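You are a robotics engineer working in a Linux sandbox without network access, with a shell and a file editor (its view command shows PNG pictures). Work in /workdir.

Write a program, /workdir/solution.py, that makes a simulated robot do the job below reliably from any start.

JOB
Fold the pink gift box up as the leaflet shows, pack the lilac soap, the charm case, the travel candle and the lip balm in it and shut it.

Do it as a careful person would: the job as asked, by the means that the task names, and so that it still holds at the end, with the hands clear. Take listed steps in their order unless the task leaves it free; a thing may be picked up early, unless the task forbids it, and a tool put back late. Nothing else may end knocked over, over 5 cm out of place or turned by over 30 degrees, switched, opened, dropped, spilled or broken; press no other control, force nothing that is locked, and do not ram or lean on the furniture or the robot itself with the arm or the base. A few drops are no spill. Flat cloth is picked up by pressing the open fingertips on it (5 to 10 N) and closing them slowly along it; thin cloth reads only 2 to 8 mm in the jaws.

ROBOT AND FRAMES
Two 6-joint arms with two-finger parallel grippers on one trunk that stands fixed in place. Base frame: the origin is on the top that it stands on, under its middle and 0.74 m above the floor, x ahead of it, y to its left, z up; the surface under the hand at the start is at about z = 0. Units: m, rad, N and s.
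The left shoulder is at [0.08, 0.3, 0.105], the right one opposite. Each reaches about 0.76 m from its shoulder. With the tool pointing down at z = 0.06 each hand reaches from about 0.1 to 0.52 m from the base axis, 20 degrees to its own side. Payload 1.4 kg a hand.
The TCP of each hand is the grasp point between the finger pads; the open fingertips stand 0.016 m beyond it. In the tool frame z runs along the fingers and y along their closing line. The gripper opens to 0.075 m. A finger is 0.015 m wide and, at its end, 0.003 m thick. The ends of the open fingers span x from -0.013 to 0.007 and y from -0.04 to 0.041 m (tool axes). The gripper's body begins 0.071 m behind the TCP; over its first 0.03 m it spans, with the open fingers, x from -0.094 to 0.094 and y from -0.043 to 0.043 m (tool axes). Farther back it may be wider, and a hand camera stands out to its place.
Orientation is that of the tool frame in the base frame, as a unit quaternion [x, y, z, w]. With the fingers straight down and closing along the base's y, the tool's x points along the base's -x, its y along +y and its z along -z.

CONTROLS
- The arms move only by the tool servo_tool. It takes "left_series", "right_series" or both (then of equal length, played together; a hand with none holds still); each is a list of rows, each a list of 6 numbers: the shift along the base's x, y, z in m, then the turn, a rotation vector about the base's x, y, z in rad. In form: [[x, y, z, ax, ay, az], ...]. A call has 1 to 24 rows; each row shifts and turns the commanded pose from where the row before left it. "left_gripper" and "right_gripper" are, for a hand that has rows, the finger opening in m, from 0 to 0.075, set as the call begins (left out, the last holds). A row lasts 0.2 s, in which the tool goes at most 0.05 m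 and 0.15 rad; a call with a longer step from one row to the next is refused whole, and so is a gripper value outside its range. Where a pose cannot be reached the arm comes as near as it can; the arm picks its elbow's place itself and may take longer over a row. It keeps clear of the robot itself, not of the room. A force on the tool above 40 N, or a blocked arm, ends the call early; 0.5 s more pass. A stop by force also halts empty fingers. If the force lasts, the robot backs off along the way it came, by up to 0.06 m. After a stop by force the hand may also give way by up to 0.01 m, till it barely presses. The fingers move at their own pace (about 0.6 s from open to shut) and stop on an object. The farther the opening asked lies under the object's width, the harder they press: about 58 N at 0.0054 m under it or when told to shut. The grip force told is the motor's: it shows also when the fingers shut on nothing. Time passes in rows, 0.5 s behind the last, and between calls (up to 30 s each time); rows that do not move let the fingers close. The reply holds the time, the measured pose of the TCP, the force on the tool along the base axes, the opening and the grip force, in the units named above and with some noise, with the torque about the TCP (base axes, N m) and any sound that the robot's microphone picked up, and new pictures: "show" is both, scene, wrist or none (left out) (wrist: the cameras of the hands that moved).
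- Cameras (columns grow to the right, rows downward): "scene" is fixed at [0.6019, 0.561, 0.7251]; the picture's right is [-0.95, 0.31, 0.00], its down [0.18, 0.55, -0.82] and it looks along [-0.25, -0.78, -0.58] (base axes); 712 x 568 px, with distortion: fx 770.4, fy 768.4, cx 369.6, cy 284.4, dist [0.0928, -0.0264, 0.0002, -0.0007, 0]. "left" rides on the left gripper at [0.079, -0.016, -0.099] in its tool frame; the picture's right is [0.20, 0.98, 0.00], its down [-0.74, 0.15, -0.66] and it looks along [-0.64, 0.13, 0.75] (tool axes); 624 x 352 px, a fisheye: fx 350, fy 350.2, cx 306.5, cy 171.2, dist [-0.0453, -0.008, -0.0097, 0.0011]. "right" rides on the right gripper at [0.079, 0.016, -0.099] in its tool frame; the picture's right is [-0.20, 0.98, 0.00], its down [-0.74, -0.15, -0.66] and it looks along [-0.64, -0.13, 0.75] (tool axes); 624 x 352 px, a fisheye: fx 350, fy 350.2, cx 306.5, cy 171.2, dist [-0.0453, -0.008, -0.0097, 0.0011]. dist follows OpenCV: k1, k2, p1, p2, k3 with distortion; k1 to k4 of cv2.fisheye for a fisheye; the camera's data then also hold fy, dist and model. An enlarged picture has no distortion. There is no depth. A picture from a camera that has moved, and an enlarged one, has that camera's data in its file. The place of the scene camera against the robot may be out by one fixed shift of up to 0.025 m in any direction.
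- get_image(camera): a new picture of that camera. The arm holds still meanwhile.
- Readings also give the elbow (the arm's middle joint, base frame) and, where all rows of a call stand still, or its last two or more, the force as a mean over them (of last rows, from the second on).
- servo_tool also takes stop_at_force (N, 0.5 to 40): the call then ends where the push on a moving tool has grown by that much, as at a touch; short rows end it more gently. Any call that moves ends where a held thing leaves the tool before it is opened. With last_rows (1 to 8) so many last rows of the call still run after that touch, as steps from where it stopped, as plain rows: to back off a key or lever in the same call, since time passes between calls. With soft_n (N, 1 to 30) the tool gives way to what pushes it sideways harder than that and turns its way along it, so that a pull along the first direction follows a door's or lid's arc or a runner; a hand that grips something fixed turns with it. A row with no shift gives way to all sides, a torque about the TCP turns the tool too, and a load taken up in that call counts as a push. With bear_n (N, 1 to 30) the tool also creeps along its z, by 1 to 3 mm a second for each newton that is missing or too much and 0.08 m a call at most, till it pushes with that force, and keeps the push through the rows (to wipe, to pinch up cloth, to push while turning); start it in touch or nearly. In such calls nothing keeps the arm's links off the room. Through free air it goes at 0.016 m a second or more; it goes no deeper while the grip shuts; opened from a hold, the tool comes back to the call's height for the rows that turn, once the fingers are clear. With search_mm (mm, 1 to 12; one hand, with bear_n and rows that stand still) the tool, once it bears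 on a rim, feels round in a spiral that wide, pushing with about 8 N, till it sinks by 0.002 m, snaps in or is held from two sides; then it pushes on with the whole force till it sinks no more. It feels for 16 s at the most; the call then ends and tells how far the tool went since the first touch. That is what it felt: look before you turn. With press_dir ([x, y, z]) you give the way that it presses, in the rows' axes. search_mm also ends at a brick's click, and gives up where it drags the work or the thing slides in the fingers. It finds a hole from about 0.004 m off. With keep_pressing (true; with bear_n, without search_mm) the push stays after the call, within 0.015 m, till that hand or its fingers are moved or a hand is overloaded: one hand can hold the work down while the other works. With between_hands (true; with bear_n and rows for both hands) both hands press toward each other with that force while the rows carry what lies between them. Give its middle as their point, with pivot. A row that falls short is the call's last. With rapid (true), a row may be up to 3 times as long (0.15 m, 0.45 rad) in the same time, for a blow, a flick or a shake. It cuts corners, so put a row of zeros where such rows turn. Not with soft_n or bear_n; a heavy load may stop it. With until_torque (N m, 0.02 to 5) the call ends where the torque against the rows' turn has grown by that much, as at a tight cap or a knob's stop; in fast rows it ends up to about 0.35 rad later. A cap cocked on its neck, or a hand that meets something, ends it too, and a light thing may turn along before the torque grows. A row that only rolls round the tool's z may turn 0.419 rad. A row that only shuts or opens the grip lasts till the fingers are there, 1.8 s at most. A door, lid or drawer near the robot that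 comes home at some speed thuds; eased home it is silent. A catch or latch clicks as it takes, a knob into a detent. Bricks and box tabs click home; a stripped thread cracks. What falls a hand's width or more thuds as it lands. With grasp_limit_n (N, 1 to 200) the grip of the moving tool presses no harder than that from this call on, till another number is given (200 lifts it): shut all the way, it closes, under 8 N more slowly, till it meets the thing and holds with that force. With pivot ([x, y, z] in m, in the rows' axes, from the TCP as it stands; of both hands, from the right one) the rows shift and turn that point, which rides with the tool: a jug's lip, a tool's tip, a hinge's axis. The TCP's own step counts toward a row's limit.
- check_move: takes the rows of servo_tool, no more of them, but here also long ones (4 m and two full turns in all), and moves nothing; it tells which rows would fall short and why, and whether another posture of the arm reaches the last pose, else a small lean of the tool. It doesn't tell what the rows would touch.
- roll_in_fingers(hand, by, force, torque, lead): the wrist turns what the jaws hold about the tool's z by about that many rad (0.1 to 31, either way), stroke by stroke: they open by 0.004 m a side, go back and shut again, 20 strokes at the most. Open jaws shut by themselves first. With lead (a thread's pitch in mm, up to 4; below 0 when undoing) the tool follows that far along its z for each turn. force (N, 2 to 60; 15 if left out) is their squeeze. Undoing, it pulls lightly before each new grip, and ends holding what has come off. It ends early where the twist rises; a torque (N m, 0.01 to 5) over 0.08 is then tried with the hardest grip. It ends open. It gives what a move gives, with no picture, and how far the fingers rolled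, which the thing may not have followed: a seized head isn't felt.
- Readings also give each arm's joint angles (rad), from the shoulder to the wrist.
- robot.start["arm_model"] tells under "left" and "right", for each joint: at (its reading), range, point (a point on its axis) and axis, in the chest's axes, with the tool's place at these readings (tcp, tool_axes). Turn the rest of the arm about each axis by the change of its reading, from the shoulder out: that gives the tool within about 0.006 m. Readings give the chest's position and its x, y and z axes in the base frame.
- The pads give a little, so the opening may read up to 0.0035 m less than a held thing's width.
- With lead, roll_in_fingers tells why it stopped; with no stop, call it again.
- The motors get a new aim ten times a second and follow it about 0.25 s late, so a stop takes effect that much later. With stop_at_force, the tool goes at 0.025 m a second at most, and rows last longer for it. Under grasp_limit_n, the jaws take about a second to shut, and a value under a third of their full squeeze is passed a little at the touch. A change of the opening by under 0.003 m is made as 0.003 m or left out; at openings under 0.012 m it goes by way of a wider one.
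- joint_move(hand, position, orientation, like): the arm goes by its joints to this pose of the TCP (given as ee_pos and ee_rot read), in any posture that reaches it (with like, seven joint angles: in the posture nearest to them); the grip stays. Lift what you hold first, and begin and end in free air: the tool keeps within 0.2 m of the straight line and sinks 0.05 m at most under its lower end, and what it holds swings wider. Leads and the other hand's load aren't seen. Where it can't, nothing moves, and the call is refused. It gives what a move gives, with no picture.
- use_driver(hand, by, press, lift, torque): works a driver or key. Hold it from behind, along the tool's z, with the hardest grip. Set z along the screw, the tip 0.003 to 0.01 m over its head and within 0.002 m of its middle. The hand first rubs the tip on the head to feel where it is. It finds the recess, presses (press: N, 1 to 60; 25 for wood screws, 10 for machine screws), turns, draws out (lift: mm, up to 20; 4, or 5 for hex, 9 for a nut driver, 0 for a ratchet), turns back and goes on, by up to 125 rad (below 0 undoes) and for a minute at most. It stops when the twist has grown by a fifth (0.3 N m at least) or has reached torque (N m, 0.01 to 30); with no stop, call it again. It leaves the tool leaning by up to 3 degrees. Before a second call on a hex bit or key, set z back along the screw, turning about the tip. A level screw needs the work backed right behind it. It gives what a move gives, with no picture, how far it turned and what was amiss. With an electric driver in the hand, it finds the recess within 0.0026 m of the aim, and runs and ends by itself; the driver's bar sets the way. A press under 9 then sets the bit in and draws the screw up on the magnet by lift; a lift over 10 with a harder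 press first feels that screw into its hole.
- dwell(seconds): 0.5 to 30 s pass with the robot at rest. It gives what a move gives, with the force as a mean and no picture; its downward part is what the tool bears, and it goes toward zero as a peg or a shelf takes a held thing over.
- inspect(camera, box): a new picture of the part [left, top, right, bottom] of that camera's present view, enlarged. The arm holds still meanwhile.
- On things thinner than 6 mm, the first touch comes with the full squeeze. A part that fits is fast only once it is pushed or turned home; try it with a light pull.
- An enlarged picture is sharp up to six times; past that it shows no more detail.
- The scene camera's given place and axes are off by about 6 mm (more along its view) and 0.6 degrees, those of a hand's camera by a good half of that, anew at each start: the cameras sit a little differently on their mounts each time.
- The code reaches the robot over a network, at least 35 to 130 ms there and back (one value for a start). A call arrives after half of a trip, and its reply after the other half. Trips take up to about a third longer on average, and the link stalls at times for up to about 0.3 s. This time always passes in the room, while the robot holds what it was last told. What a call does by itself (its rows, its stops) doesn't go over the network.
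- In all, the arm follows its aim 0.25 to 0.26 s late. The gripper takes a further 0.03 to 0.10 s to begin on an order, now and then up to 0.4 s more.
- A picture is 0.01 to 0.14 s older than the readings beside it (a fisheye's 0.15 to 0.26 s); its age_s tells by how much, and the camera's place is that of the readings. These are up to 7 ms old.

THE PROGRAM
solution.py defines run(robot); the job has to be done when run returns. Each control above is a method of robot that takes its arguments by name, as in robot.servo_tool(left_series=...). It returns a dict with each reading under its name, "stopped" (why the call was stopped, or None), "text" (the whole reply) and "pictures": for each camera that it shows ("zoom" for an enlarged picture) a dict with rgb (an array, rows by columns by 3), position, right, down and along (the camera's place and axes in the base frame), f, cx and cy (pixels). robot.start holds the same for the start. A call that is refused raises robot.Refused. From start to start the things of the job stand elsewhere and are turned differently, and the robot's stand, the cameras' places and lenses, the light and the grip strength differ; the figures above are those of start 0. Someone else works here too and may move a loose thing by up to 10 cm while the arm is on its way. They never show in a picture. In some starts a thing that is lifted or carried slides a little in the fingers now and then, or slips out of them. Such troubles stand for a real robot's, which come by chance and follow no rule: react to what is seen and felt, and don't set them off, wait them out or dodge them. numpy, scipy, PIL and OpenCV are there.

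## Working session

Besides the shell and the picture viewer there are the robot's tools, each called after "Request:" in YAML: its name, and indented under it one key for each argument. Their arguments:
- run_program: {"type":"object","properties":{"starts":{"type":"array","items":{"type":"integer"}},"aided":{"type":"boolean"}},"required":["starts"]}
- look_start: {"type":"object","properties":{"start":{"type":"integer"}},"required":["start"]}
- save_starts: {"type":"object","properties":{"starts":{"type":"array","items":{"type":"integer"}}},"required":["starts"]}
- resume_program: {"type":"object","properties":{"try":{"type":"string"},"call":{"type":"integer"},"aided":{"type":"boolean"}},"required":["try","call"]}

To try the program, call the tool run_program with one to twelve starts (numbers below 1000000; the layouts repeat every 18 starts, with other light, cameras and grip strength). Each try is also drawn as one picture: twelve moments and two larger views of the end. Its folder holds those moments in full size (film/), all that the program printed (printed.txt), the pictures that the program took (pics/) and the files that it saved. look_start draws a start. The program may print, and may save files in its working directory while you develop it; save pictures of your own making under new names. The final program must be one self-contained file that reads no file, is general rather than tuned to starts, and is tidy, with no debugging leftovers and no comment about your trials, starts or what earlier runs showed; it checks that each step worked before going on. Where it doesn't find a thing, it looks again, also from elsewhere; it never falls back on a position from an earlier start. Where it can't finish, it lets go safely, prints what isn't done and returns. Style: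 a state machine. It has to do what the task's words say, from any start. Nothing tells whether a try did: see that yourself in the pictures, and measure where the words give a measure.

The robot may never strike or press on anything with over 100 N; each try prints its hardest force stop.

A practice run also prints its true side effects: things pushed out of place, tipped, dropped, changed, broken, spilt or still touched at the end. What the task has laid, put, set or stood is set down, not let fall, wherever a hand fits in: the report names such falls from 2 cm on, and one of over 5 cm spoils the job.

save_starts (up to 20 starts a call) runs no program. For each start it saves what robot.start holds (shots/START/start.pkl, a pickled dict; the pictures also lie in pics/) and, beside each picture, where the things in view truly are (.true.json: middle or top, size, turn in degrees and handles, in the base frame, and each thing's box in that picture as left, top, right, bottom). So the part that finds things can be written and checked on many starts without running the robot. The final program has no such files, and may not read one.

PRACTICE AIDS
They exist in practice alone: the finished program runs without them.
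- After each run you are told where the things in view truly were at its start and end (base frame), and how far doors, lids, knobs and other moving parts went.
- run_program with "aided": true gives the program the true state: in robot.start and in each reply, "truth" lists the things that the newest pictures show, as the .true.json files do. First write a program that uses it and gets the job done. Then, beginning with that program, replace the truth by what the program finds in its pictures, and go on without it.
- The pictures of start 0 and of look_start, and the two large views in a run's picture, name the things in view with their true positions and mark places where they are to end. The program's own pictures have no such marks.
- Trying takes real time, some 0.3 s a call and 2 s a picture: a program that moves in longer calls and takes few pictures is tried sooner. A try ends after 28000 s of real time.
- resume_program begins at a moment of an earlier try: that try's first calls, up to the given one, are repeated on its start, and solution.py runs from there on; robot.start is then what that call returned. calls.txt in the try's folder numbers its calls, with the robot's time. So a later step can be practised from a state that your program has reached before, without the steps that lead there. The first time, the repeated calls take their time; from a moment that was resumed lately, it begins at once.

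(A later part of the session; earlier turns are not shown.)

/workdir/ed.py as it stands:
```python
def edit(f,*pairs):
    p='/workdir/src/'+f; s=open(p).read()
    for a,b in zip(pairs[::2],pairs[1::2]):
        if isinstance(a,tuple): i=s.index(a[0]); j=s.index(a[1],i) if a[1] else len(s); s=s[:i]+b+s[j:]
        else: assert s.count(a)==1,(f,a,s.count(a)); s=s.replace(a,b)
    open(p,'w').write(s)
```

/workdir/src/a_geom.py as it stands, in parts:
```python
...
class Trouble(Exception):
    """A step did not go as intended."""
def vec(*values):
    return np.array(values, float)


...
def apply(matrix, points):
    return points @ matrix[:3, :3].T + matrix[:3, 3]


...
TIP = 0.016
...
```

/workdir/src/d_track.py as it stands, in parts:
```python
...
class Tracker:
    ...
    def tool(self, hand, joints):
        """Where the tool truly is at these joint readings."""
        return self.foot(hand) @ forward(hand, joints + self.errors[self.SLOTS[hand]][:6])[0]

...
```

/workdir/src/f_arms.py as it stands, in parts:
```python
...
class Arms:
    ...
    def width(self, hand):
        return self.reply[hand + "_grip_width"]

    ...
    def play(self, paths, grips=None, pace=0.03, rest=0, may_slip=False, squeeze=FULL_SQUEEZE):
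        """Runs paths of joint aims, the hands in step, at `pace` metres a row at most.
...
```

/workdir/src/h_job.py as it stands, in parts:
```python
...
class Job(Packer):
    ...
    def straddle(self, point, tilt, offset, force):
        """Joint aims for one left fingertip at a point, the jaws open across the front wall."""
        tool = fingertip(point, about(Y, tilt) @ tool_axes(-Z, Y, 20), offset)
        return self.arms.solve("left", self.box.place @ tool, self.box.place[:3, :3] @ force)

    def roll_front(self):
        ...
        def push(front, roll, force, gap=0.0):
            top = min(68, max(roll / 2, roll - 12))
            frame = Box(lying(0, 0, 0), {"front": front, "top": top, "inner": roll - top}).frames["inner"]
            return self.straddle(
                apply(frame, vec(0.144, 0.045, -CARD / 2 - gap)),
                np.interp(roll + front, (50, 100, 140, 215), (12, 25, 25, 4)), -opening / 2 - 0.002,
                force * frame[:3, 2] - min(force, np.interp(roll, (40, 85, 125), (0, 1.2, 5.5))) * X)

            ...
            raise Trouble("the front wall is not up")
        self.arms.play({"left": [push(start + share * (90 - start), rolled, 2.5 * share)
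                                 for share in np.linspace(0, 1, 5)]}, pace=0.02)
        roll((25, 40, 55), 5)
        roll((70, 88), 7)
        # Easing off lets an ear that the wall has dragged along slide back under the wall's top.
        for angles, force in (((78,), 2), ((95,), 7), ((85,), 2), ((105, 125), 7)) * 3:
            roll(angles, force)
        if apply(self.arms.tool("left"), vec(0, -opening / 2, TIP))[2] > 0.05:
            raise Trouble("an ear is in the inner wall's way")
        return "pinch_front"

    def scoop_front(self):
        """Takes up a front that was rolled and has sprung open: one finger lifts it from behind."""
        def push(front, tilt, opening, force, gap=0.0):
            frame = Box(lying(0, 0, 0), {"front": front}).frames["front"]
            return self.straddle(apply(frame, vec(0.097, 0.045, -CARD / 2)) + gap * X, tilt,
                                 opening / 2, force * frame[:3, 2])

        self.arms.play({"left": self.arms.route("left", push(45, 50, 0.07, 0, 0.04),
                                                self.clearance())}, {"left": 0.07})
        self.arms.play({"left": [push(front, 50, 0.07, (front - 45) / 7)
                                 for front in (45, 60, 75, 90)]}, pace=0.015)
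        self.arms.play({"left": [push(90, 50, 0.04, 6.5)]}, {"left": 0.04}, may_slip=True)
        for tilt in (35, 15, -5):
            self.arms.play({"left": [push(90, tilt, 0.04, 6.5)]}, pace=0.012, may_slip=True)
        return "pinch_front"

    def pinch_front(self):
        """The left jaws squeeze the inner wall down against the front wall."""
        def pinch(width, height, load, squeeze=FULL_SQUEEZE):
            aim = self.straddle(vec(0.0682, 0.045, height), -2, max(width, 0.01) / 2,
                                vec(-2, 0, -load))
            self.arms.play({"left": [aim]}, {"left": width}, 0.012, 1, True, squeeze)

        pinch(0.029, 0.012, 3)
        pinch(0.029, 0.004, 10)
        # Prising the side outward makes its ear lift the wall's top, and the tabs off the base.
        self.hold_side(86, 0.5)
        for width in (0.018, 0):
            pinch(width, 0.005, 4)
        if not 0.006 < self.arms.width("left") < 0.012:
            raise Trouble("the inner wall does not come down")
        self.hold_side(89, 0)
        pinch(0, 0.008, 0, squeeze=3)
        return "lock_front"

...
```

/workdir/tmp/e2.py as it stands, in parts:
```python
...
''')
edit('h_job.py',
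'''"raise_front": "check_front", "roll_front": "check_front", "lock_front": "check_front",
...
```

```bash
cd /workdir && python3 - <<'E'
from ed import edit
edit('h_job.py',('        self.arms.play({"left": [push(90, 50, 0.04, 6.5)]}','            self.arms.play({"left": [push(90, tilt, 0.04, 6.5)]}, pace=0.012, may_slip=True)\n'),'XXX')
E
grep -n -B12 -A4 XXX src/h_job.py; cat ed.py; cat src/a_geom.py; sed -n 76,150p src/b_box.py
```

```text
276-
277-    def scoop_front(self):
278-        """Takes up a front that was rolled and has sprung open: one finger lifts it from behind."""
279-        def push(front, tilt, opening, force, gap=0.0):
280-            frame = Box(lying(0, 0, 0), {"front": front}).frames["front"]
281-            return self.straddle(apply(frame, vec(0.097, 0.045, -CARD / 2)) + gap * X, tilt,
282-                                 opening / 2, force * frame[:3, 2])
283-
284-        self.arms.play({"left": self.arms.route("left", push(45, 50, 0.07, 0, 0.04),
285-                                                self.clearance())}, {"left": 0.07})
286-        self.arms.play({"left": [push(front, 50, 0.07, (front - 45) / 7)
287-                                 for front in (45, 60, 75, 90)]}, pace=0.015)
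288:XXX            self.arms.play({"left": [push(90, tilt, 0.04, 6.5)]}, pace=0.012, may_slip=True)
289-        return "pinch_front"
290-
291-    def pinch_front(self):
292-        """The left jaws squeeze the inner wall down against the front wall."""
def edit(f,*pairs):
    p='/workdir/src/'+f; s=open(p).read()
    for a,b in zip(pairs[::2],pairs[1::2]):
        if isinstance(a,tuple): i=s.index(a[0]); j=s.index(a[1],i) if a[1] else len(s); s=s[:i]+b+s[j:]
        else: assert s.count(a)==1,(f,a,s.count(a)); s=s.replace(a,b)
    open(p,'w').write(s)
"""Folds the pink gift box, packs the four gifts into it and shuts it."""
from collections import Counter
from contextlib import suppress
from itertools import repeat

import cv2
import numpy as np
from scipy.spatial.transform import Rotation

# ---------------------------------------------------------------- geometry
# Poses are 4 x 4 matrices. Angles are in degrees, except for the arms' joints.

rad, deg, norm, invert = np.radians, np.degrees, np.linalg.norm, np.linalg.inv
X, Y, Z = np.eye(3)
ORIGIN = np.zeros(3)


class Trouble(Exception):
    """A step did not go as intended."""


def vec(*values):
    return np.array(values, float)


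def unit(v):
    return v / norm(v)


def wrap(angle):
    return (angle + 180.0) % 360.0 - 180.0


def bearing(v):
    return deg(np.arctan2(v[1], v[0]))


def turn(vector):
    return cv2.Rodrigues(np.asarray(vector, float))[0]


def about(axis, angle):
    return turn(axis * rad(angle))


def pose(position, axes=np.eye(3)):
    matrix = np.eye(4)
    matrix[:3, :3], matrix[:3, 3] = axes, position
    return matrix


def apply(matrix, points):
    return points @ matrix[:3, :3].T + matrix[:3, 3]


def motion(six, centre):
    """The pose change for a shift and a rotation vector about a centre."""
    axes = turn(six[3:])
    return pose(centre - axes @ centre + six[:3], axes)


def twists(axes, centre):
    """Shifts along three axes and turns about them at a centre, as columns about the origin."""
    return np.block([[axes, np.cross(centre, axes.T).T], [np.zeros((3, 3)), axes]])


def difference(a, b):
    """The shift and rotation vector that lead from pose a to pose b."""
    return np.r_[b[:3, 3] - a[:3, 3], Rotation.from_matrix(b[:3, :3] @ a[:3, :3].T).as_rotvec()]


def blend(a, b, share):
    return motion(share * difference(a, b), a[:3, 3]) @ a


def shares(amount):
    """Even fractions up to 1, as many as the amount rounded up."""
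    count = max(1, int(np.ceil(amount)))
    return np.arange(1, count + 1) / count


def tool_axes(along, camera_side, lean=0.0):
    """Fingers along one direction, the camera toward another, the hand leaning toward it."""
    z = unit(along)
    x = unit(camera_side - z * (z @ camera_side))
    return np.stack([x, np.cross(z, x), z], 1) @ about(Y, -lean)


# ---------------------------------------------------------------- arm model

HANDS = {"left": 1, "right": -1}
OTHER = {"left": "right", "right": "left"}
JOINT_LOW = vec(-2.58, -1.536, 0.035, -1.536, -1.536, -2.059)
JOINT_HIGH = vec(2.58, 2.059, 3.054, 1.536, 1.536, 2.059)
JOINT_STIFFNESS = vec(80, 80, 80, 10, 10, 10)
FLANGE = np.array([[0, 0, 1], [0, 1, 0], [-1, 0, 0.0]])
HAND_CAMERA = vec(0.079, 0, -0.099)
HAND_BALLS = np.array(
    [(-0.039, 0, -0.098, 0.072), (-0.052, 0, -0.164, 0.06), (0.071, 0, -0.114, 0.04)]
    + [(x, s * y, z, radius) for s in (1, -1) for x, y, z, radius in (
        (-0.076, 0.048, -0.06, 0.028), (0.002, 0.049, -0.051, 0.024), (0, 0.04, 0.016, 0.008))])
TIP = 0.016
OPEN = 0.075


def shoulder(hand):
    return vec(0.06, 0.3 * HANDS[hand], 0.105)


def forward(hand, q):
    """The tool's pose for six joint angles, and the joints' twists about the origin."""
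    links = [(Z, (0.02, 0, 0)), (Y, (0, 0, 0.264)), (Y, (0.245, 0, 0.06)),
             (Y, (0.074, 0, 0)), (Z, (0, 0, 0)), (X, (0.1663, 0, -0.044))]
    point, axes, joints = shoulder(hand), np.eye(3), []
    for (axis, link), angle in zip(links, q - vec(0, 0, np.pi / 2, 0, 0, 0)):
        joints.append((point, axes @ axis))
        axes = axes @ turn(axis * angle)
        point = point + axes @ link
    points, spins = (np.array(a) for a in zip(*joints))
    return pose(point, axes @ FLANGE), np.hstack([np.cross(points, spins), spins]).T


def inverse(hand, tool):
    """Joint angles for a tool pose; beyond the arm's length the elbow comes out straight."""
    wrist = apply(tool, vec(-0.044, 0, -0.1663)) - shoulder(hand)
    swing = np.arctan2(wrist[1], wrist[0])
    m = turn(-swing * Z) @ tool[:3, :3] @ FLANGE.T
    pitch = (np.arctan2(-m[2, 0], m[0, 0]) + 1.5) % (2 * np.pi) - 1.5
    r = np.hypot(wrist[0], wrist[1]) - 0.02 - 0.074 * np.cos(pitch)
    z = wrist[2] + 0.074 * np.sin(pitch)
    upper, fore = 0.264, np.hypot(0.245, 0.06)
    bend = np.arccos(np.clip((r * r + z * z - upper**2 - fore**2) / (2 * upper * fore), -1, 1))
    lift = np.arctan2(r, z) - np.arctan2(fore * np.sin(bend), upper + fore * np.cos(bend))
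    elbow = bend + np.arctan2(0.06, 0.245)
    return vec(swing, lift, elbow, pitch - lift - elbow + np.pi / 2,
               np.arcsin(np.clip(m[1, 0], -1, 1)), np.arctan2(-m[1, 2], m[1, 1]))


def bounded(q):
    return np.clip(q, JOINT_LOW + 0.02, JOINT_HIGH - 0.02)


def slack(q):
    """How far the joints are from their ends and from a straight elbow."""
    return min(np.min(q - JOINT_LOW), np.min(JOINT_HIGH - q), q[2] - 0.5)


def room(hand, q, bounds=(-1, 1)):
    """How far the hand is from the mast, its own arm, what stands behind, and two bounds in y."""
    foot = shoulder(hand) * (1, 1, 0)
    top = shoulder(hand) + turn(q[0] * Z) @ (0.02 * X)
    elbow = top + turn(q[0] * Z) @ turn(q[1] * Y) @ (0.264 * Z)
    balls = apply(forward(hand, q)[0], HAND_BALLS[:, :3])
    posts = [(0.042 * X, vec(-0.167, 0, 0.45), 0.017), (ORIGIN, 0.006 * Z, 0.057),
             (foot - 0.063 * Y, foot + 0.063 * Y, 0.061), (top, elbow, 0.04)]
    gaps = [norm(np.linspace(start, end, 16)[:, None] - balls, axis=2) - radius
            for start, end, radius in posts]
    gaps += [balls @ vec(0.87, 0, 0.5) + 0.035, balls[:, 1] - bounds[0], bounds[1] - balls[:, 1]]
    return (np.vstack(gaps) - HAND_BALLS[:, 3]).min()


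def fingertip(point, axes, offset=0.0):
    """The tool pose that has a fingertip, so far along the closing line, at a point."""
    return pose(point - axes @ vec(0, offset, TIP), axes)


def lying(x, y, heading):
    return pose((x, y, CARD / 2), about(Z, heading))


class Box:
    """The pose of the box, the angle of each crease, and the frames of its panels."""

    def __init__(self, place, angles=()):
        self.place, self.centre, self.heading = place, place[:3, 3], bearing(place[:, 0])
        self.angles = {**dict.fromkeys(CREASES, 0.0), **dict(angles)}
        self.frames = {"base": place}
        for name in CREASES:
            panel = PANELS[name]
            fold = motion(np.r_[ORIGIN, panel.axis * rad(self.angles[name])], panel.hinge)
            self.frames[name] = self.frames[panel.parent] @ fold

    def folded(self, angles):
        return Box(self.place, {**self.angles, **angles})

    def placed(self, place):
        return Box(place, self.angles)

    def raised(self, height):
        return self.placed(pose(height * Z) @ self.place)

    def stages(self, goal):
        """Small steps from this state to another."""
        change = {name: goal.angles[name] - self.angles[name] for name in CREASES}
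        step = difference(self.place, goal.place)
        amount = max(norm(step[:3]) / 0.04, norm(step[3:]) / 0.14,
                     max(abs(a) for a in change.values()) / 8)
        return [Box(blend(self.place, goal.place, share),
                    {name: self.angles[name] + share * change[name] for name in CREASES})
                for share in shares(amount)]

    def hinge(self, name):
        """A point on a crease, and its direction."""
        frame, panel = self.frames[name], PANELS[name]
        return apply(frame, panel.hinge), frame[:3, :3] @ panel.axis

    def corners(self):
        return np.concatenate([apply(self.frames[n], p.outline) for n, p in PANELS.items()])

    def rim(self):
        """Points on all edges, with the outward direction and the panel's normal at each."""
        parts = []
        for name, frame in self.frames.items():
            points, outward = np.moveaxis(PANELS[name].rim @ frame[:3, :3].T, 1, 0)
            parts.append([points + frame[:3, 3], outward, np.zeros_like(points) + frame[:3, 2]])
        return np.concatenate(parts, 1)

    def covers(self, eye, points):
        """Which of the points have card before or behind them as seen from the eye."""
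        return self.hides(eye, eye + 5 * (points - eye))

    def hides(self, eye, points):
        """Which of the points lie behind some panel as seen from the eye."""
        hidden = np.zeros(len(points), bool)
        for name, frame in self.frames.items():
            panel, back = PANELS[name], invert(frame)
            start, ends = apply(back, eye), apply(back, points)
            crossing = ends[:, 2] * np.sign(start[2]) < -CARD / 4
            share = start[2] / np.where(crossing, start[2] - ends[:, 2], 1.0)
            hits = start + share[:, None] * (ends - start)
            hidden |= crossing & ((hits @ panel.normals.T - panel.bounds).max(1) < CARD / 2)
        return hidden
```

```bash
cd /workdir && cat src/e_find.py src/gg_gifts.py
```

```text
# ---------------------------------------------------------------- gifts and table

COMPASS = np.array([about(Z, 15 * k)[:2, 0] for k in range(24)])
CELL = 0.005
CELLS = np.moveaxis(np.mgrid[-0.1:0.7:CELL, -0.85:0.85:CELL, 0:1][..., 0], 0, -1)


def lilac(view):
    return (view.blue > 0.13) & (view.red > 0.05) & (view.pink < 0.14) & (view.light > 30)


def teal(view):
    return (view.red < -0.33) & (view.light > 20)


def gold(view):
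    return (view.red > 0.02) & (view.blue < -0.2 - view.red) & (view.light > 25)


def tin(view):
    return gold(view) | ((view.red > -0.025) & (view.red < 0.16) & (view.blue < 0.1)
                         & (view.light > 0.9 * view.table_light))


class Gift:
    """A gift's shape and colour. Its frame lies on its underside, y across the gripped width.

    Its outline repeats every `period` degrees, and `gilt` tells whether it shows any gold.
    """

    def __init__(self, size, corner, period, colour, gilt=False):
        self.length, self.width, self.height = size
        self.period, self.colour, self.gilt = period, colour, gilt
        ring = COMPASS * corner + np.sign(COMPASS + 1e-6) * (vec(*size[:2]) / 2 - corner)
        self.rings = np.array([[(x, y, z) for x, y in ring] for z in (self.height - 0.001, 0.002)])

    def fit(self, view, blob, level):
        """The misfit and the place at which the gift matches a blob best; its sides may be dark."""
        extent = (blob @ COMPASS.T).max(0)
        spot = view.ground(extent @ COMPASS / 12, level + self.height)

        def trial(heading):
            place = pose((*spot[:2], level), about(Z, heading))
            top, foot = (view.project(apply(place, self.rings)) @ COMPASS.T).max(1)
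            shift = np.zeros(2)
            for _ in range(8):
                rest = extent - COMPASS @ shift
                rest = rest - np.clip(rest, top, np.maximum(top, foot))
                shift += rest @ COMPASS / 12
            return (rest.std() + 0.5 * abs(rest.mean())) / top.mean(), place, shift

        misfit, place, shift = min(map(trial, range(0, self.period, 3)), key=lambda t: t[0])
        return misfit, pose(view.ground(view.project(spot) + shift, spot[2]) - spot) @ place

    def sightings(self, view, level=0.0, crowded=False):
        """Misfit and place for each blob in a picture with the gift's colour, size and shape.

        Unless the place is `crowded`, much of what surrounds a blob has to be table or card.
        """
        mask = cv2.morphologyEx(cv2.medianBlur(self.colour(view).astype(np.uint8), 3),
                                cv2.MORPH_CLOSE, np.ones((5, 5)))
        if self.colour is tin:
            mask[lilac(view)] = 0
        found, golden, ground = [], gold(view), view.table | (view.pink > 0.17)
        for blob in cv2.findContours(mask, cv2.RETR_EXTERNAL, cv2.CHAIN_APPROX_SIMPLE)[0]:
            hull = cv2.convexHull(blob)
            if cv2.contourArea(hull) < 100 or not view.inside(hull).all():
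                continue
            area = cv2.fillConvexPoly(np.zeros_like(mask), hull, 1) > 0
            fringe = (cv2.polylines(np.zeros_like(mask), [hull], True, 1, 13) > 0) & ~area
            if ((golden[area].mean() > 0.04) == self.gilt and mask[area].mean() > 0.4
                    and ground[fringe].mean() > (0.1 if crowded else 0.45)):
                misfit, place = self.fit(view, hull[:, 0], level)
                if misfit < 0.13 and norm(place[:2, 3] - (0.25, 0)) < 0.85:
                    found.append((misfit, place))
        return found


GIFTS = {
    "lilac soap": Gift((0.072, 0.048, 0.026), 0.005, 180, lilac),
    "charm case": Gift((0.042, 0.042, 0.030), 0.003, 90, teal),
    "travel candle": Gift((0.044, 0.044, 0.028), 0.022, 1, tin, gilt=True),
    "lip balm": Gift((0.036, 0.036, 0.024), 0.018, 1, tin),
}


def bare_table(views):
    """Which of the cells a hand's camera has seen as bare table top."""
    bare = np.zeros(CELLS.shape[:2], bool)
    for view in views:
        bare |= ((view.read(view.table.astype(np.float32), view.project(CELLS)) > 0.5)
                 & (norm(CELLS - view.eye, axis=2) < 1.6 * view.eye[2]))
    return cv2.medianBlur(bare.astype(np.uint8), 5)


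def front_edge(views):
    """The x at which the table ends between the arms."""
    ends = (bare_table(views) * CELLS[..., 0]).max(0)
    return np.percentile(ends[np.abs(CELLS[0, :, 1]) < 0.2], 60)


def free_spots(views):
    """Points with bare table all round them."""
    width = cv2.distanceTransform(np.pad(bare_table(views), 1), cv2.DIST_L2, 5)[1:-1, 1:-1] * CELL
    return CELLS[::5, ::5][width[::5, ::5] > 0.06]


# ---------------------------------------------------------------- handling the gifts

SEARCH = [HIGH_UP, vec(-0.3, -0.3, 1.9, 1.45, -0.6, -1.8), vec(-0.3, 0.1, 1.3, 1.5, -0.7, -1.57)]
WORK_WIDTH = 0.45
GRIP_HEIGHT = 0.007
HEADROOM = 0.022
BOX_LEAN = (0, 12, 26, 40)
ANY_LEAN = (-25, -12, *BOX_LEAN)


def grasp(place, lean):
    """The tool pose that grips a gift standing at a place."""
    return place @ fingertip(vec(-0.0001 * lean, 0, GRIP_HEIGHT), tool_axes(-Z, X, lean))


def above(tool):
    return pose(0.055 * Z) @ tool


def viewpoint(place, lean):
    """The tool pose over a place from which the hand's camera sees all of a gift there."""
    return pose((0.015 + 0.001 * lean) * place[:3, 0]) @ above(grasp(place, lean))


def turned(place, period):
    """The places that look the same when a thing's outline repeats every `period` degrees."""
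    return [place @ pose(ORIGIN, about(Z, a)) for a in range(0, 360, max(period, 30))]


class Packer(Bench):
    """Finding the gifts and carrying them."""

    def __init__(self, robot):
        super().__init__(robot)
        self.gifts, self.spots, self.edge, self.load = {}, [], None, None
        self.attempt, self.misses = [], []

    def scan(self, posture):
        """Pictures from high up, the arms swinging outward for as long as the table goes on."""
        views = []
        for hand, s in HANDS.items():
            self.pose_arms(HANDS, HIGH_UP)
            for swing, y in ((0, 0), (0.65, 0.33), (1.3, 0.5), (1.85, 0.7)):
                beyond = bare_table([view for view in views if view.name == hand])
                if swing and not beyond[:, s * CELLS[0, :, 1] > y].any():
                    break
                self.pose_arms([hand], posture + vec(swing, 0, 0, 0, 0, 0))
                views += self.glance(hand, span=0.05)
        self.pose_arms(HANDS, HIGH_UP)
        return views

    def seek(self, names):
        """Looks for these gifts from one posture after another until they are found."""
        for posture in SEARCH:
            missing = [name for name in names if name not in self.gifts]
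            if missing:
                self.note_gifts(self.scan(posture) + [self.picture("scene")], missing)
        for name in names:
            if name not in self.gifts:
                raise Trouble(f"the {name} is not to be seen")

    def note_gifts(self, views, names, in_box=False):
        """Takes the most trustworthy sighting of each gift; one on another gift is its label."""
        for view in views:
            self.tracker.correct(view)
        for name in names:
            others = [place[:3, 3] for other, place in self.gifts.items() if other != name]
            found = [(misfit + 0.12 * norm(place[:2, 3] - view.eye[:2]), place) for view in views
                     for misfit, place in GIFTS[name].sightings(view, CARD * in_box, in_box)
                     if all(norm(place[:3, 3] - other) > 0.025 for other in others)
                     and (not in_box or self.by_box(place))]
            if found:
                self.gifts[name] = min(found, key=lambda f: f[0])[1]

    def by_box(self, place):
        return norm(place[:3, 3] - self.box.centre) < 0.1

    def easiest(self, hand, places, lean, limits=repeat(1)):
        """The ease of the easiest grasp at these places, each with its limit, and its place."""
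        def ease(place, limit):
            tool = grasp(place, lean)
            return (min(limit, self.arms.ease(hand, tool, above(tool), viewpoint(place, lean)))
                    * 0.4 ** sum(near(tool, miss, 0.02, 10) for miss in self.misses))

        return max(((ease(place, limit), place) for place, limit in zip(places, limits)),
                   key=lambda option: option[0])

    def finger_room(self, name, place):
        """How far other things are from the two sides by which a gift is gripped."""
        half = GIFTS[name].width / 2
        sides = apply(place, np.array([(x, y, 0) for x in (-0.012, 0) for y in (-half, half)]))
        things = self.obstacles(name)
        return norm((things[things[:, 2] > 0.012] - sides[:, None])[..., :2], axis=2).min(initial=1)

    def plan(self, name, targets, leans):
        """The easiest way to take a gift to one of the targets: ease, hand, lean, from, to."""
        sources, plans = turned(self.gifts[name], GIFTS[name].period), []
        limits = [0.02 + 5 * self.finger_room(name, place) for place in sources]
        for hand in HANDS:
            for lean in leans:
                first, source = self.easiest(hand, sources, lean, limits)
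                second, target = self.easiest(hand, targets, lean)
                merit = min(first, second, 0.25 - 0.001 * abs(lean - 12)) + 0.01 * first
                plans.append((merit, hand, lean, source, target))
        return max(plans, key=lambda plan: plan[0])

    @staticmethod
    def sight(view, name, place, tolerance):
        """Where a picture shows a gift that ought to be near a place, or None."""
        sightings = GIFTS[name].sightings(view, place[2, 3], crowded=True)
        found = [seen for _, seen in sorted(sightings, key=lambda sighting: sighting[0])
                 if norm(seen[:3, 3] - place[:3, 3]) < tolerance]
        if not found:
            return None
        spin = bearing(found[0][:, 0]) - bearing(place[:, 0])
        period = GIFTS[name].period
        return found[0] @ pose(ORIGIN, about(Z, -period * round(spin / period)))

    def hover(self, name, targets, leans):
        """Brings a hand over a gift, looking again until the gift is right under it."""
        for _ in range(4):
            merit, hand, lean, source, target = self.plan(name, targets, leans)
            if merit < 0:
                raise Trouble(f"the {name} is out of reach")
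            self.attempt = [grasp(source, lean)]
            self.make_way(hand)
            self.arms.travel({hand: viewpoint(source, lean)}, {hand: OPEN}, self.clearance(), 1)
            view = self.picture(hand)
            seen = self.sight(view, name, source, 0.13)
            if seen is None:
                break
            self.gifts[name] = seen
            if near(seen, source, 0.022, 15):
                return view, lean, seen, target
        del self.gifts[name]
        raise Trouble(f"the {name} is not where it was seen")

    def pick(self, view, name, lean, source):
        """Feels for the ground beside a gift, which tells how far off it was seen, and grips it."""
        hand, gift, tool = view.name, GIFTS[name], grasp(source, lean)
        play = np.clip(self.finger_room(name, source) - 0.002, 0.01, 0.024)
        self.arms.move(hand, pose(0.045 * Z) @ tool, gift.width + play)
        level = self.arms.lower(hand, pose(-GRIP_HEIGHT * Z) @ tool)
        if level > gift.height - 0.003:
            raise Trouble(f"the fingers do not get down beside the {name}")
        if self.by_box(source):
            # The hand may rest on a wall instead.
            source = pose(max(0.0, level - 0.004) * Z) @ source
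        else:
            ray = apply(source, 0.7 * gift.height * Z) - view.eye
            error = level - 0.001 - 0.006 * abs(np.sin(rad(lean)))
            source = pose((*error * ray[:2] / ray[2], level)) @ source
        self.arms.move(hand, grasp(source, lean))
        self.arms.settle({hand: grasp(source, lean)})
        self.arms.grip({hand: 0})
        self.load = name, hand, lean, source
        del self.gifts[name]
        self.check_load()

    def carry(self, name, targets, leans):
        """Picks a gift up, sets it down at one of the targets, and sees that it is there."""
        view, lean, source, target = self.hover(name, targets, leans)
        hand = view.name
        self.pick(view, name, lean, source)
        self.ferry(target)
        self.check_load()
        if self.arms.lower(hand, grasp(target, lean)) > HEADROOM:
            raise Trouble(f"something lies where the {name} is to go")
        self.unload()
        self.arms.move(hand, viewpoint(target, lean), OPEN, rest=2)
        seen = self.sight(self.picture(hand), name, target, 0.03)
        if seen is None:
            raise Trouble(f"the {name} is not where it was put")
        self.gifts[name] = seen

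    def check_load(self):
        name, hand, *_ = self.load
        if abs(self.arms.width(hand) - GIFTS[name].width) > 0.007:
            raise Trouble(f"the {name} is not held square")

    def obstacles(self, name):
        """Points on the edges of the box and on the tops of all other gifts."""
        rings = [apply(place, GIFTS[other].rings[0])
                 for other, place in self.gifts.items() if other != name]
        return np.vstack([self.box.rim()[0]] + [part for ring in rings
                                                for part in np.linspace(ring, np.roll(ring, 1, 0), 6)])

    def ferry(self, target):
        """Takes the load to over a target: level, over the table, and low where nothing stands."""
        name, hand, lean, source = self.load
        first, last = self.arms.joints(hand), self.arms.solve(hand, grasp(target, lean))
        path, obstacles = [], self.obstacles(name)
        for share in (0, *shares(1.1 * self.arms.rows_needed(hand, first, last, 0.03))):
            tool = self.tracker.tool(hand, first + share * (last - first))
            place = tool @ invert(grasp(np.eye(4), lean))
            x = min(place[0, 3], max(self.edge - 0.04, blend(source, target, share)[0, 3]))
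            place = pose((x, place[1, 3], 0), about(Z, bearing(place[:, 1]) - 90))
            gaps = obstacles - np.vstack([apply(place, GIFTS[name].rings[1]),
                                          apply(grasp(place, lean), HAND_HULL)])[:, None]
            lift = (HEADROOM + max(0.0, source[2, 3])
                    + gaps[norm(gaps[..., :2], axis=2) < 0.04, 2].max(initial=0.018))
            tool = pose(lift * Z) @ grasp(place, lean)
            path.append((self.arms.passing if 0 < share < 1 else self.arms.nearest)(hand, tool))
        self.arms.play({hand: path}, pace=0.045, rest=1)

    def unload(self):
        name, hand, *_ = self.load
        self.load = None
        self.arms.grip({hand: min(OPEN, max(self.arms.width(hand), GIFTS[name].width) + 0.01)})
        self.rise(hand, height=0.055)
```

```bash
cd /workdir && python3 - <<'E'
from ed import edit
edit('h_job.py',('XXX','        return "pinch_front"\n\n    def pinch'),'''        self.arms.play({"left": [push(90, 45, 0.037, 6)]}, {"left": 0.037}, may_slip=True)
        for height, load in ((0.037, 0), (0.02, 6)) * 5:
            aim = self.straddle(vec(0.0682, 0.045, height), 28, 0.037 / 2, vec(-5, 0, -load))
            self.arms.play({"left": [aim]}, pace=0.012, may_slip=True)
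''',
'''        if apply(self.arms.tool("left"), vec(0, -opening / 2, TIP))[2] > 0.05:
            raise Trouble("an ear is in the inner wall's way")
''','',
'''        pinch(0.029, 0.012, 3)
''','''        if apply(self.arms.tool("left"), vec(0, -self.arms.width("left") / 2, TIP))[2] > 0.05:
            raise Trouble("an ear is in the inner wall's way")
        pinch(0.029, 0.012, 3)
''')
E
cat src/c_view.py src/d_track.py
```

```text
# ---------------------------------------------------------------- pictures

TABLE_TINT = vec(0.93, 1.0, 0.86)


class View:
    """A picture with its camera, and the colour classes that the searches use."""

    def __init__(self, name, picture, joints=None, balance=None):
        self.name, self.lens, self.joints = name, picture, joints
        self.given = pose(picture["position"],
                          np.array([picture["right"], picture["down"], picture["along"]]).T)
        self.camera = self.given
        rgb = cv2.GaussianBlur(np.asarray(picture["rgb"], np.float32), (0, 0), 0.8) + 2
        self.height, self.width = rgb.shape[:2]
        ratio = rgb / rgb[..., 1:2]
        green = ((ratio[..., 0] < 0.99) & (ratio[..., 0] > 0.8) & (ratio[..., 2] < 0.97)
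                 & (rgb[..., 1] > 70))
        self.balance = np.ones(3) if balance is None else balance
        if green.mean() > 0.05:
            self.balance = TABLE_TINT / np.median(ratio[green], 0)
        self.rgb = rgb * self.balance.astype(np.float32)
        r, g, b = np.moveaxis(self.rgb, 2, 0)
        self.light = (r + g + b) / 3
        self.red, self.blue = np.log(r / g), np.log(b / g)
        self.pink = self.red - np.abs(self.blue - 0.02)
        self.blush = r - g - np.abs(b - 1.02 * g)
        self.table = (self.red < 0) & (self.red > -0.25) & (self.blue < -0.05) & (self.light > 40)
        self.table_light = np.median(self.light[self.table]) if self.table.any() else 255
        self.card = (1 * (self.pink > 0.17) - (self.pink < -0.08)) * (self.light > 40)

    @property
    def eye(self):
        return self.camera[:3, 3]

    def project(self, points):
        x, y, z = np.moveaxis((points - self.eye) @ self.camera[:3, :3], -1, 0)
        model, k = self.lens.get("model"), self.lens.get("dist")
        if model == "fisheye":
            r = np.hypot(x, y) + 1e-9
            t = np.minimum(np.arctan2(r, z), 1.35)
            scale = t * np.polyval([k[3], k[2], k[1], k[0], 1], t * t) / r
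            x, y = x * scale, y * scale
        else:
            x, y = x / np.maximum(z, 1e-3), y / np.maximum(z, 1e-3)
            if model:
                r2 = np.minimum(x * x + y * y, 1.0)
                scale = np.polyval([k[4], k[1], k[0], 1], r2)
                x, y = (x * scale + 2 * k[2] * x * y + k[3] * (r2 + 2 * x * x),
                        y * scale + 2 * k[3] * x * y + k[2] * (r2 + 2 * y * y))
        return np.stack([self.lens["f"] * x + self.lens["cx"],
                         self.lens.get("fy", self.lens["f"]) * y + self.lens["cy"]], -1)

    def ground(self, pixel, height):
        """The point at a height that shows at a pixel."""
        ray = self.camera[:3, 2].copy()
        for _ in range(12):
            ray += self.camera[:3, :2] @ (pixel - self.project(self.eye + ray)) / self.lens["f"]
        return self.eye + ray * (height - self.eye[2]) / min(ray[2], -1e-3)

    def inside(self, pixels, border=2):
        return np.all((pixels > border) & (pixels < vec(self.width, self.height) - 1 - border), -1)

    @staticmethod
    def read(image, pixels):
        return cv2.remap(image, pixels.astype(np.float32), None, cv2.INTER_LINEAR)

    def astride(self, box, gap):
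        """For each rim point, the step that passes its edge by `gap` as the camera sees it."""
        points, outward, normal = box.rim()
        step = np.cross(points - self.eye, np.cross(outward, normal))
        return points, step * (gap * np.sign(np.sum(step * outward, 1)) / norm(step, axis=1))[:, None]

    def probes(self, box, gap):
        """Pairs of points just inside and just outside the box's silhouette."""
        points, step = self.astride(box, gap)
        keep = box.covers(self.eye, points - step) & ~box.covers(self.eye, points + step)
        return np.stack([points - step, points + step])[:, keep]

    def agreement(self, probes):
        """How many probe pairs straddle an end of the card, less those that contradict it."""
        pixels = self.project(probes)
        columns, rows = np.moveaxis(pixels.round().astype(int), -1, 0)
        seen = self.card[rows % self.height, columns % self.width] * self.inside(pixels)
        inner, outer = seen[..., 0, :], seen[..., 1, :]
        return np.sum(1.0 * (inner - outer == 2) - 0.7 * (inner < 0) - 0.7 * (outer > 0), -1)

    def match_rim(self, box, reach):
        """Pairs the box's edges with the ends of pink found within `reach` pixels of them.

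        Gives the rim indices, the side of the card that faces the camera, the edges' normals
        and the pixels found, and then the indices of all rim points that ought to show.
        """
        points, outward, normal = box.rim()
        sight = self.eye - points
        facing = np.sum(sight * normal, 1) / norm(sight, axis=1)
        face = np.sign(facing)[:, None] * CARD / 2
        near = points + face * normal
        pixels = self.project(near)
        along = self.project(near + 0.001 * np.cross(outward, normal)) - pixels
        out = along[:, ::-1] * (1, -1) / (norm(along, axis=1)[:, None] + 1e-9)
        spread = np.sum((self.project(near + 0.001 * outward) - pixels) * out, 1)
        out *= np.sign(spread)[:, None]
        cut = np.sum((self.project(points - face * normal) - pixels) * out, 1) * RIM_CUT
        backed = box.covers(self.eye, sum(self.astride(box, 0.005)))
        due = np.flatnonzero(self.inside(pixels, 5) & (np.abs(facing) > 0.12)
                             & (~backed | (cut > 1)) & ~box.hides(self.eye, near))
        if not len(due):
            return due, face[due], out[due], pixels[due], due
        pixels, out, cut = pixels[due, None], out[due, None], cut[due, None, None]
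        steps = np.arange(-reach, reach + 0.1, 0.5 if reach < 12 else 1.0)
        line = pixels + out * steps[None, :, None]
        before, beyond = line - 2.5 * out, line + (3 + np.maximum(cut, 0)) * out
        fall = self.read(self.blush, line - out) - self.read(self.blush, line + out)
        ground = self.read(self.pink, beyond)
        good = ((self.read(self.pink, before) > 0.17)
                & (fall > 0.22 * self.read(self.blush, before))
                & (fall >= np.roll(fall, 1, 1)) & (fall > np.roll(fall, -1, 1))
                & ((ground < -0.07) | ((ground > 0.17) & (cut[..., 0] > 1)))
                & (self.read(self.light, beyond) > 0.5 * self.read(self.light, before))
                & self.inside(before) & self.inside(beyond))
        good[:, [0, -1]] = False
        rows = np.flatnonzero(good.any(1))
        best = np.argmin(np.where(good, np.abs(steps), np.inf), 1)[rows]
        low, mid, high = (fall[rows, best + k] for k in (-1, 0, 1))
        shift = (steps[1] - steps[0]) * 0.5 * (low - high) / (low - 2 * mid + high)
        out = out[rows, 0]
        return due[rows], face[due[rows]], out, line[rows, best] + shift[:, None] * out, due

    def rim_error(self, box, match):
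        """How many pixels each paired edge is off, and how that changes as the edge moves."""
        index, face, out, found, _ = match
        points, _, normal = box.rim()[:, index]
        points = points + face * normal
        pixels = self.project(points)
        slope = np.stack([np.sum((self.project(points + 1e-4 * axis) - pixels) * out, 1)
                          for axis in (X, Y, Z)], 1) / 1e-4
        return np.sum((pixels - found) * out, 1), np.hstack([slope, np.cross(points, slope)])


# ---------------------------------------------------------------- tracking

def six(shift, angle):
    return np.r_[[shift] * 3, [rad(angle)] * 3]


class Tracker:
    """A Kalman filter over the box's state and the errors of the arms and cameras.

    Each arm has offsets of its joints, of its foot and of its camera's mount. Each picture has
    a small error of its own as well.
    """

    SLOTS = {"left": slice(0, 18), "right": slice(18, 36), "scene": slice(36, 42)}
    PICTURE, PLACE, FOLDS = slice(42, 48), slice(48, 54), slice(54, 68)

    def __init__(self):
        arm = np.r_[rad(vec(0.7, 1, 2, 2, 2, 3)), six(0.002, 0.3), six(0.002, 0.25)]
        self.errors = np.zeros(48)
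        self.spread = np.diag(np.r_[arm, arm, six(0.012, 0.5), np.ones(26)] ** 2)
        self.box, self.loose, self.shapes, self.locked = Box(lying(0.25, 0, 0)), set(), [], {}

    def foot(self, hand):
        return motion(self.errors[self.SLOTS[hand]][6:12], shoulder(hand))

    def tool(self, hand, joints):
        """Where the tool truly is at these joint readings."""
        return self.foot(hand) @ forward(hand, joints + self.errors[self.SLOTS[hand]][:6])[0]

    def joints(self, hand, tool):
        """The joint readings at which the tool truly has this pose."""
        return inverse(hand, invert(self.foot(hand)) @ tool) - self.errors[self.SLOTS[hand]][:6]

    def correct(self, view):
        """Sets the view's true camera pose; gives the camera's twist for each error."""
        slot, columns = self.SLOTS[view.name], np.zeros((6, 48))
        errors = self.errors[slot]
        if view.name == "scene":
            view.camera = motion(errors, view.given[:3, 3]) @ view.given
            columns[:, slot] = twists(np.eye(3), view.eye)
        else:
            hand, tool = view.name, self.tool(view.name, view.joints)
            mount = invert(forward(hand, view.joints)[0]) @ view.given
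            view.camera = tool @ motion(errors[12:], HAND_CAMERA) @ mount
            columns[:, slot] = np.hstack([forward(hand, view.joints + errors[:6])[1],
                                          twists(np.eye(3), shoulder(hand)),
                                          twists(tool[:3, :3], view.eye)])
        columns[:, self.PICTURE] = twists(np.eye(3), view.eye)
        view.camera = motion(self.errors[self.PICTURE], view.eye) @ view.camera
        return columns

    def forget(self, slot, deviations):
        self.spread[slot, :] = self.spread[:, slot] = 0
        self.spread[slot, slot] = np.diag(np.square(deviations))

    def expect(self, box, loose=(), shapes=()):
        """Starts anew from where the box ought to be.

        The `loose` creases are in doubt, and the box may have any of the `shapes` instead.
        """
        self.box, self.loose = box.folded(self.locked), self.loose | set(loose)
        self.shapes += shapes
        self.forget(self.PLACE, vec(0.03, 0.03, 0.0004, 0.004, 0.004, 0.3))
        self.forget(self.FOLDS, rad([
            15 if name in self.loose else 5 if angle > 5 and name not in self.locked else 0.7
            for name, angle in box.angles.items()]))

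    def locate(self, views):
        """Looks for the box all over the table."""
        boxes = [self.search(views, self.box.placed(lying(0.25, 0, heading)), 0.42, 45)
                 for heading in (0, 90, 180, 270)]
        self.expect(max(boxes, key=lambda box: sum(view.agreement(view.probes(box, 0.014))
                                                   for view in views)))

    def observe(self, views, span, swing):
        """Finds the box in pictures; gives the best share of its edges that one of them shows."""
        seen = max((self.search(views, self.box.folded(shape), span, swing)
                    for shape in [{}, *self.shapes]), key=lambda box: self.score(views, box))
        for name in [name for name in CREASES if name in self.loose]:
            seen = self.sweep(views, seen, name)
        self.box, self.loose, self.shapes = seen.placed(self.box.place), set(), []
        if norm(difference(self.box.place, seen.place) * six(1, 8)) > 0.06:
            self.expect(seen)
        return max([self.fit(view, self.search([view], self.box.placed(seen.place), 0.035, 8))
                    for view in views])

    @staticmethod
    def search(views, box, span, swing):
        """The box, slid by up to `span` and turned by up to `swing` to where it agrees best."""
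        for gap, angle in ((0.018, 8), (0.009, 3), (0.004, 1.5)):
            shifts = np.arange(-np.ceil(span / gap), np.ceil(span / gap) + 1) * gap
            shifts = np.stack(np.meshgrid(shifts, shifts, 0), -1).reshape(-1, 3)
            probes = [view.probes(box, gap)[:, ::round(gap / 0.0045)] for view in views]
            best = []
            for k in np.arange(-np.ceil(swing / angle), np.ceil(swing / angle) + 1):
                turned = motion(np.r_[ORIGIN, rad(k * angle) * Z], box.corners().mean(0))
                scores = sum(view.agreement(apply(turned, pairs) + shifts[:, None, None])
                             for view, pairs in zip(views, probes))
                scores = scores - 20 * norm(shifts, axis=1) - 0.01 * abs(k) * angle
                best.append((scores.max(), pose(shifts[scores.argmax()]) @ turned))
            box = box.placed(max(best, key=lambda b: b[0])[1] @ box.place)
            span, swing = 1.3 * gap, 1.3 * angle
        return box

    @staticmethod
    def score(views, box):
        return sum(view.agreement(view.probes(box, 0.003)) + len(view.match_rim(box, 3)[0])
                   for view in views)

    def sweep(self, views, box, name):
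        """The box with one crease at the angle at which it agrees best."""
        return max([box] + [box.folded({name: angle}) for angle in range(0, 101, 5)],
                   key=lambda trial: self.score(views, trial)
                   - 0.15 * abs(trial.angles[name] - box.angles[name]))

    def shift_state(self, box, errors, change):
        self.errors = errors + change[:48]
        self.box = Box(motion(change[self.PLACE], box.centre) @ box.place,
                       zip(CREASES, list(box.angles.values()) + deg(change[self.FOLDS])))

    def fit(self, view, seen):
        """Fits the box's edges to a picture, from where it was seen; gives the share found."""
        self.forget(self.PICTURE, six(0.0012, 0.25))
        box, errors, change = self.box, self.errors, np.zeros(68)
        self.box, change[self.PLACE] = seen, difference(box.place, seen.place)
        prior = weight = invert(self.spread)
        for reach in (18, 12, 8, 5, 4, 3):
            columns = self.correct(view)
            match = view.match_rim(self.box, reach)
            if len(match[0]) < 25:
                self.box, self.errors = box, errors
                self.correct(view)
                return 0.0
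            miss, slope = view.rim_error(self.box, match)
            points, axes = np.moveaxis([self.box.hinge(name) for name in CREASES], 1, 0)
            creases = np.hstack([np.cross(points, axes), axes]).T
            rows = np.hstack([-slope @ columns, slope @ twists(np.eye(3), self.box.centre),
                              slope @ creases * RIM_HANGS[match[0]]])
            miss = miss - rows @ change
            for _ in range(5):
                trust = 1 / (1 + ((miss + rows @ change) * 4 / reach) ** 2) / (reach / 3) ** 2
                weight = prior + rows.T @ (rows * trust[:, None])
                change = np.linalg.solve(weight, -rows.T @ (trust * miss))
            self.shift_state(box, errors, change)
        self.correct(view)
        self.errors[self.PICTURE] = 0
        self.spread = invert(weight)
        return len(match[0]) / len(match[4])
```

View /workdir/shots/4/pics/000_scene.png

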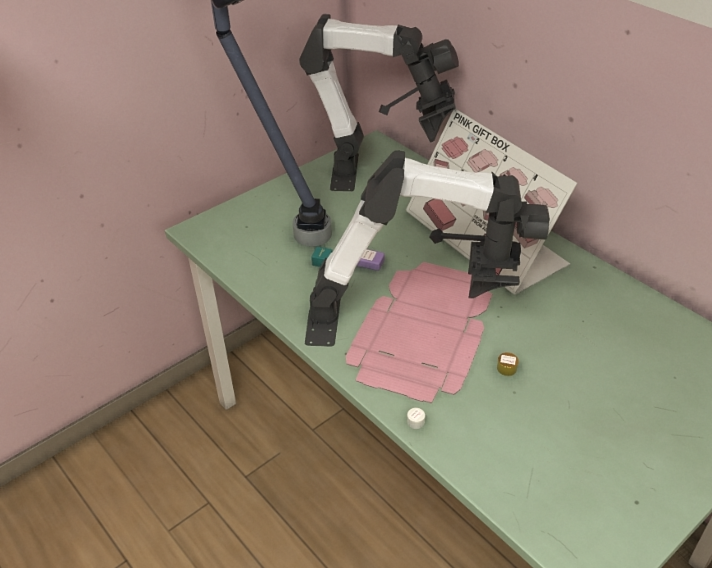

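View /workdir/shots/2/pics/000_scene.png

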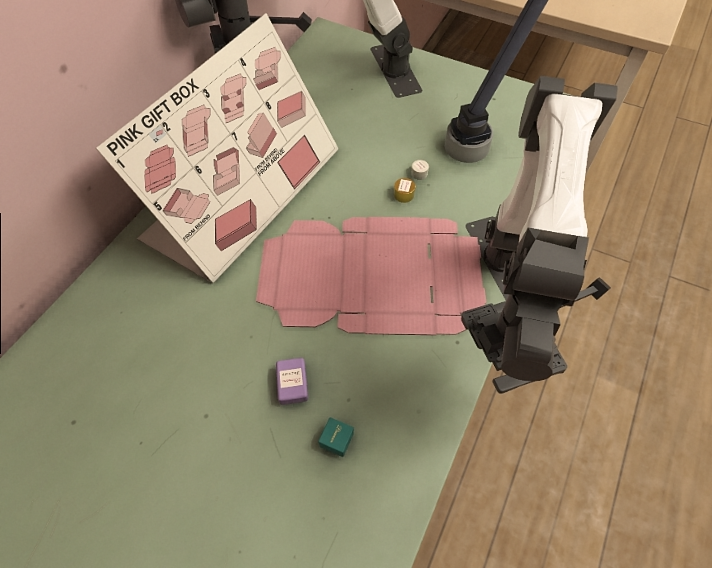

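```bash
cd /workdir && sed -n 272,300p src/h_job.py && cat guard.py plan.py | head -60 && cat dev.py | head -50
```

```text
            roll(angles, force)
        return "pinch_front"

    def scoop_front(self):
        """Takes up a front that was rolled and has sprung open: one finger lifts it from behind."""
        def push(front, tilt, opening, force, gap=0.0):
            frame = Box(lying(0, 0, 0), {"front": front}).frames["front"]
            return self.straddle(apply(frame, vec(0.097, 0.045, -CARD / 2)) + gap * X, tilt,
                                 opening / 2, force * frame[:3, 2])

        self.arms.play({"left": self.arms.route("left", push(45, 50, 0.07, 0, 0.04),
                                                self.clearance())}, {"left": 0.07})
        self.arms.play({"left": [push(front, 50, 0.07, (front - 45) / 7)
                                 for front in (45, 60, 75, 90)]}, pace=0.015)
        self.arms.play({"left": [push(90, 45, 0.037, 6)]}, {"left": 0.037}, may_slip=True)
        for height, load in ((0.037, 0), (0.02, 6)) * 5:
            aim = self.straddle(vec(0.0682, 0.045, height), 28, 0.037 / 2, vec(-5, 0, -load))
            self.arms.play({"left": [aim]}, pace=0.012, may_slip=True)
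        return "pinch_front"

    def pinch_front(self):
        """The left jaws squeeze the inner wall down against the front wall."""
        def pinch(width, height, load, squeeze=FULL_SQUEEZE):
            aim = self.straddle(vec(0.0682, 0.045, height), -2, max(width, 0.01) / 2,
                                vec(-2, 0, -load))
            self.arms.play({"left": [aim]}, {"left": width}, 0.012, 1, True, squeeze)

        if apply(self.arms.tool("left"), vec(0, -self.arms.width("left") / 2, TIP))[2] > 0.05:
            raise Trouble("an ear is in the inner wall's way")
def parts(h,q):
    T,_=forward(h,q); s=HANDS[h]; R1=turn(q[0]*Z); p2=shoulder(h)+R1@vec(.02,0,0); p3=p2+R1@turn(q[1]*Y)@vec(0,0,.264); R3=R1@turn((q[1]+q[2]-np.pi/2)*Y); p4=p3+R3@vec(.245,0,.06); p5=apply(T,vec(-.044,0,-.1663))
    L=lambda a,b,n=6: np.linspace(a,b,n)
    return dict(motor=apply(T,L(vec(-.044,0,-.08),vec(-.044,0,-.18))),body=apply(T,np.array([(x,y,-.065) for x in (-.085,-.045,-.005) for y in(-.025,.025)])),cam=apply(T,L(vec(-.02,0,-.12),vec(.085,-.016*s,-.105))),
      wrist=L(p4,p5,3),fore=L(p3+R3@vec(0.04,0,.06),p4),upper=L(p2,p3,12),foot=L(shoulder(h)*(1,1,.3),shoulder(h),4))
MAST=np.r_[np.linspace(vec(0,0,0),vec(0,0,.5),30),[vec(.035*np.cos(a),.035*np.sin(a),z) for a in range(7) for z in (0.02,.06,.1)]]
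def dmin(a,b): return norm(a[:,None]-b[None],axis=2).min()
def dists(ql,qr):
    A,B=parts('left',ql),parts('right',qr); K=['motor','body','cam','wrist','fore']
    o={}
    for a in K:
        for b in K: k=tuple(sorted((a,b))); o[k]=min(o.get(k,9),dmin(A[a],B[b]))
    return o
def own(h,q):
    A=parts(h,q); return {**{(a,'mast'):dmin(A[a],MAST) for a in('motor','body','cam','wrist')},**{(a,b):dmin(A[a],A[b]) for a in('motor','body','cam') for b in('upper','foot')}}
exec(open('/workdir/dev.py').read()); exec(open('/workdir/guard.py').read())
import itertools
OWN={('motor','mast'):.062,('body','mast'):.045,('cam','mast'):.045,('wrist','mast'):.066,('motor','upper'):.094,('motor','foot'):.11,('body','upper'):.09,('body','foot'):.105,('cam','upper'):.065,('cam','foot'):.068}
RR=dict(motor=.04,body=.025,cam=.025,wrist=.05,fore=.04)
def margin(tools):
    "tools: dict hand->pose. gives (joint slack rad, clearance m, what)"
    Q={h:inverse(h,T) for h,T in tools.items()}; sl=min(slack(q) for q in Q.values())
    if sl<-0.05: return sl,0,''
    c=[(d-OWN[k],k) for h,q in Q.items() for k,d in own(h,q).items()]
    if len(Q)==2: c+=[(d-RR[k[0]]-RR[k[1]],k) for k,d in dists(Q['left'],Q['right']).items()]
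    return (sl,*min(c))
def worst(seq):
    sl=min(slack(inverse(h,T)) for t in seq for h,T in t.items())
    if sl<-0.05: return round(float(sl),2),0,''
    m=[margin(t) for t in seq]; c=min((x[1],x[2]) for x in m)
    return round(float(sl),2),round(float(c[0]),3),c[1]
import glob,json,pickle,sys,copy,os
sys.path.insert(0,'/workdir')
for f in sorted(glob.glob('/workdir/src/[a-h]*_*.py')): exec(compile(open(f).read(),f,'exec'))
from util import loadpic
exec(open('/workdir/src/y_truth.py').read())
def draw(view,box,match=None,s=2,col=(255,255,0),im=None):
    if im is None: im=cv2.resize(np.ascontiguousarray(np.asarray(view.lens['rgb'])[:,:,::-1]),None,fx=s,fy=s,interpolation=cv2.INTER_CUBIC)
    for n,F in (box.frames.items() if box else ()):
        o=PANELS[n].outline; P=apply(F,np.concatenate([np.linspace(a,b,int(norm(a-b)/0.004)+2) for a,b in zip(o,np.roll(o,-1,0))]))
        P=P+F[:3,2]*CARD/2*np.sign((view.eye-F[:3,3])@F[:3,2])
        for p in view.project(P)[~box.hides(view.eye,P)]: cv2.circle(im,(int((p[0]+.5)*s),int((p[1]+.5)*s)),1,col,-1)
    if match is not None:
        for p in match[3]: cv2.circle(im,(int((p[0]+.5)*s),int((p[1]+.5)*s)),1,(0,0,255),-1)
    return im
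def sheet(ims,cols,W=None,f='/workdir/tmp/a.png'):
    W=W or ims[0].shape[1]; ims=[cv2.resize(a,(W,a.shape[0]*W//a.shape[1]),interpolation=cv2.INTER_AREA) for a in ims]; H=max(len(a) for a in ims)
    ims=[np.pad(a,((0,H-len(a)+2),(0,2),(0,0))) for a in ims]
    while len(ims)%cols: ims.append(ims[0]*0)
    cv2.imwrite(f,np.vstack([np.hstack(ims[k:k+cols]) for k in range(0,len(ims),cols)]))
class Run:
    def __init__(s,r):
        s.d=sorted(glob.glob('/workdir/runs/'+r.rstrip('/')+'*'))[0]; s.L=pickle.load(open(s.d+'/log.pkl','rb'))
        s.files=[x[:-4] for x in sorted(glob.glob(s.d+'/pics/*.png'),key=lambda s:int(s.split('/')[-1].split('_')[0])) if '/000_' not in x]
        s.files=s.files[len(s.files)-sum(e[1] in("get_image","inspect") for e in s.L["log"]):]
        s.byn={p['n']:k for k,p in s.L['pics'].items()}; s.log={e[0]:e for e in s.L['log']}
    def view(s,n):
        k=s.byn[n]; p=s.L['pics'][k]; v=View(p['cam'],loadpic(s.files[k]),p['joints'],p['balance']); v.camera=p['camera']; v.T=p['T']; v.n=n; return v
    def calls(s,fn): return [n for n in s.byn if any(w[0]==fn for w in s.log[n][3]['where'])]
    def true(s,n):
        b=None
        for e in s.L['log']:
            if e[0]>n: break
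            if e[3].get('truth'): b=truebox(e[3]['truth'],b)
        return b
def replay(R,l,shapes=(),guess=None,loose=None):
    t=Tracker(); t.errors=l['errors'].copy(); t.spread=l['spread'].copy(); t.box=Box(*l['guess']); t.loose=set(l['loose']); t.shapes=list(shapes)
    if guess is not None: t.loose=set(); t.expect(guess,loose or ())
    vs=[R.view(R.L['pics'][k]['n']) for k in l['pics']]
    for v in vs: t.correct(v)
    q=t.observe(vs,l['span'],l['swing']); return t,vs,q
```

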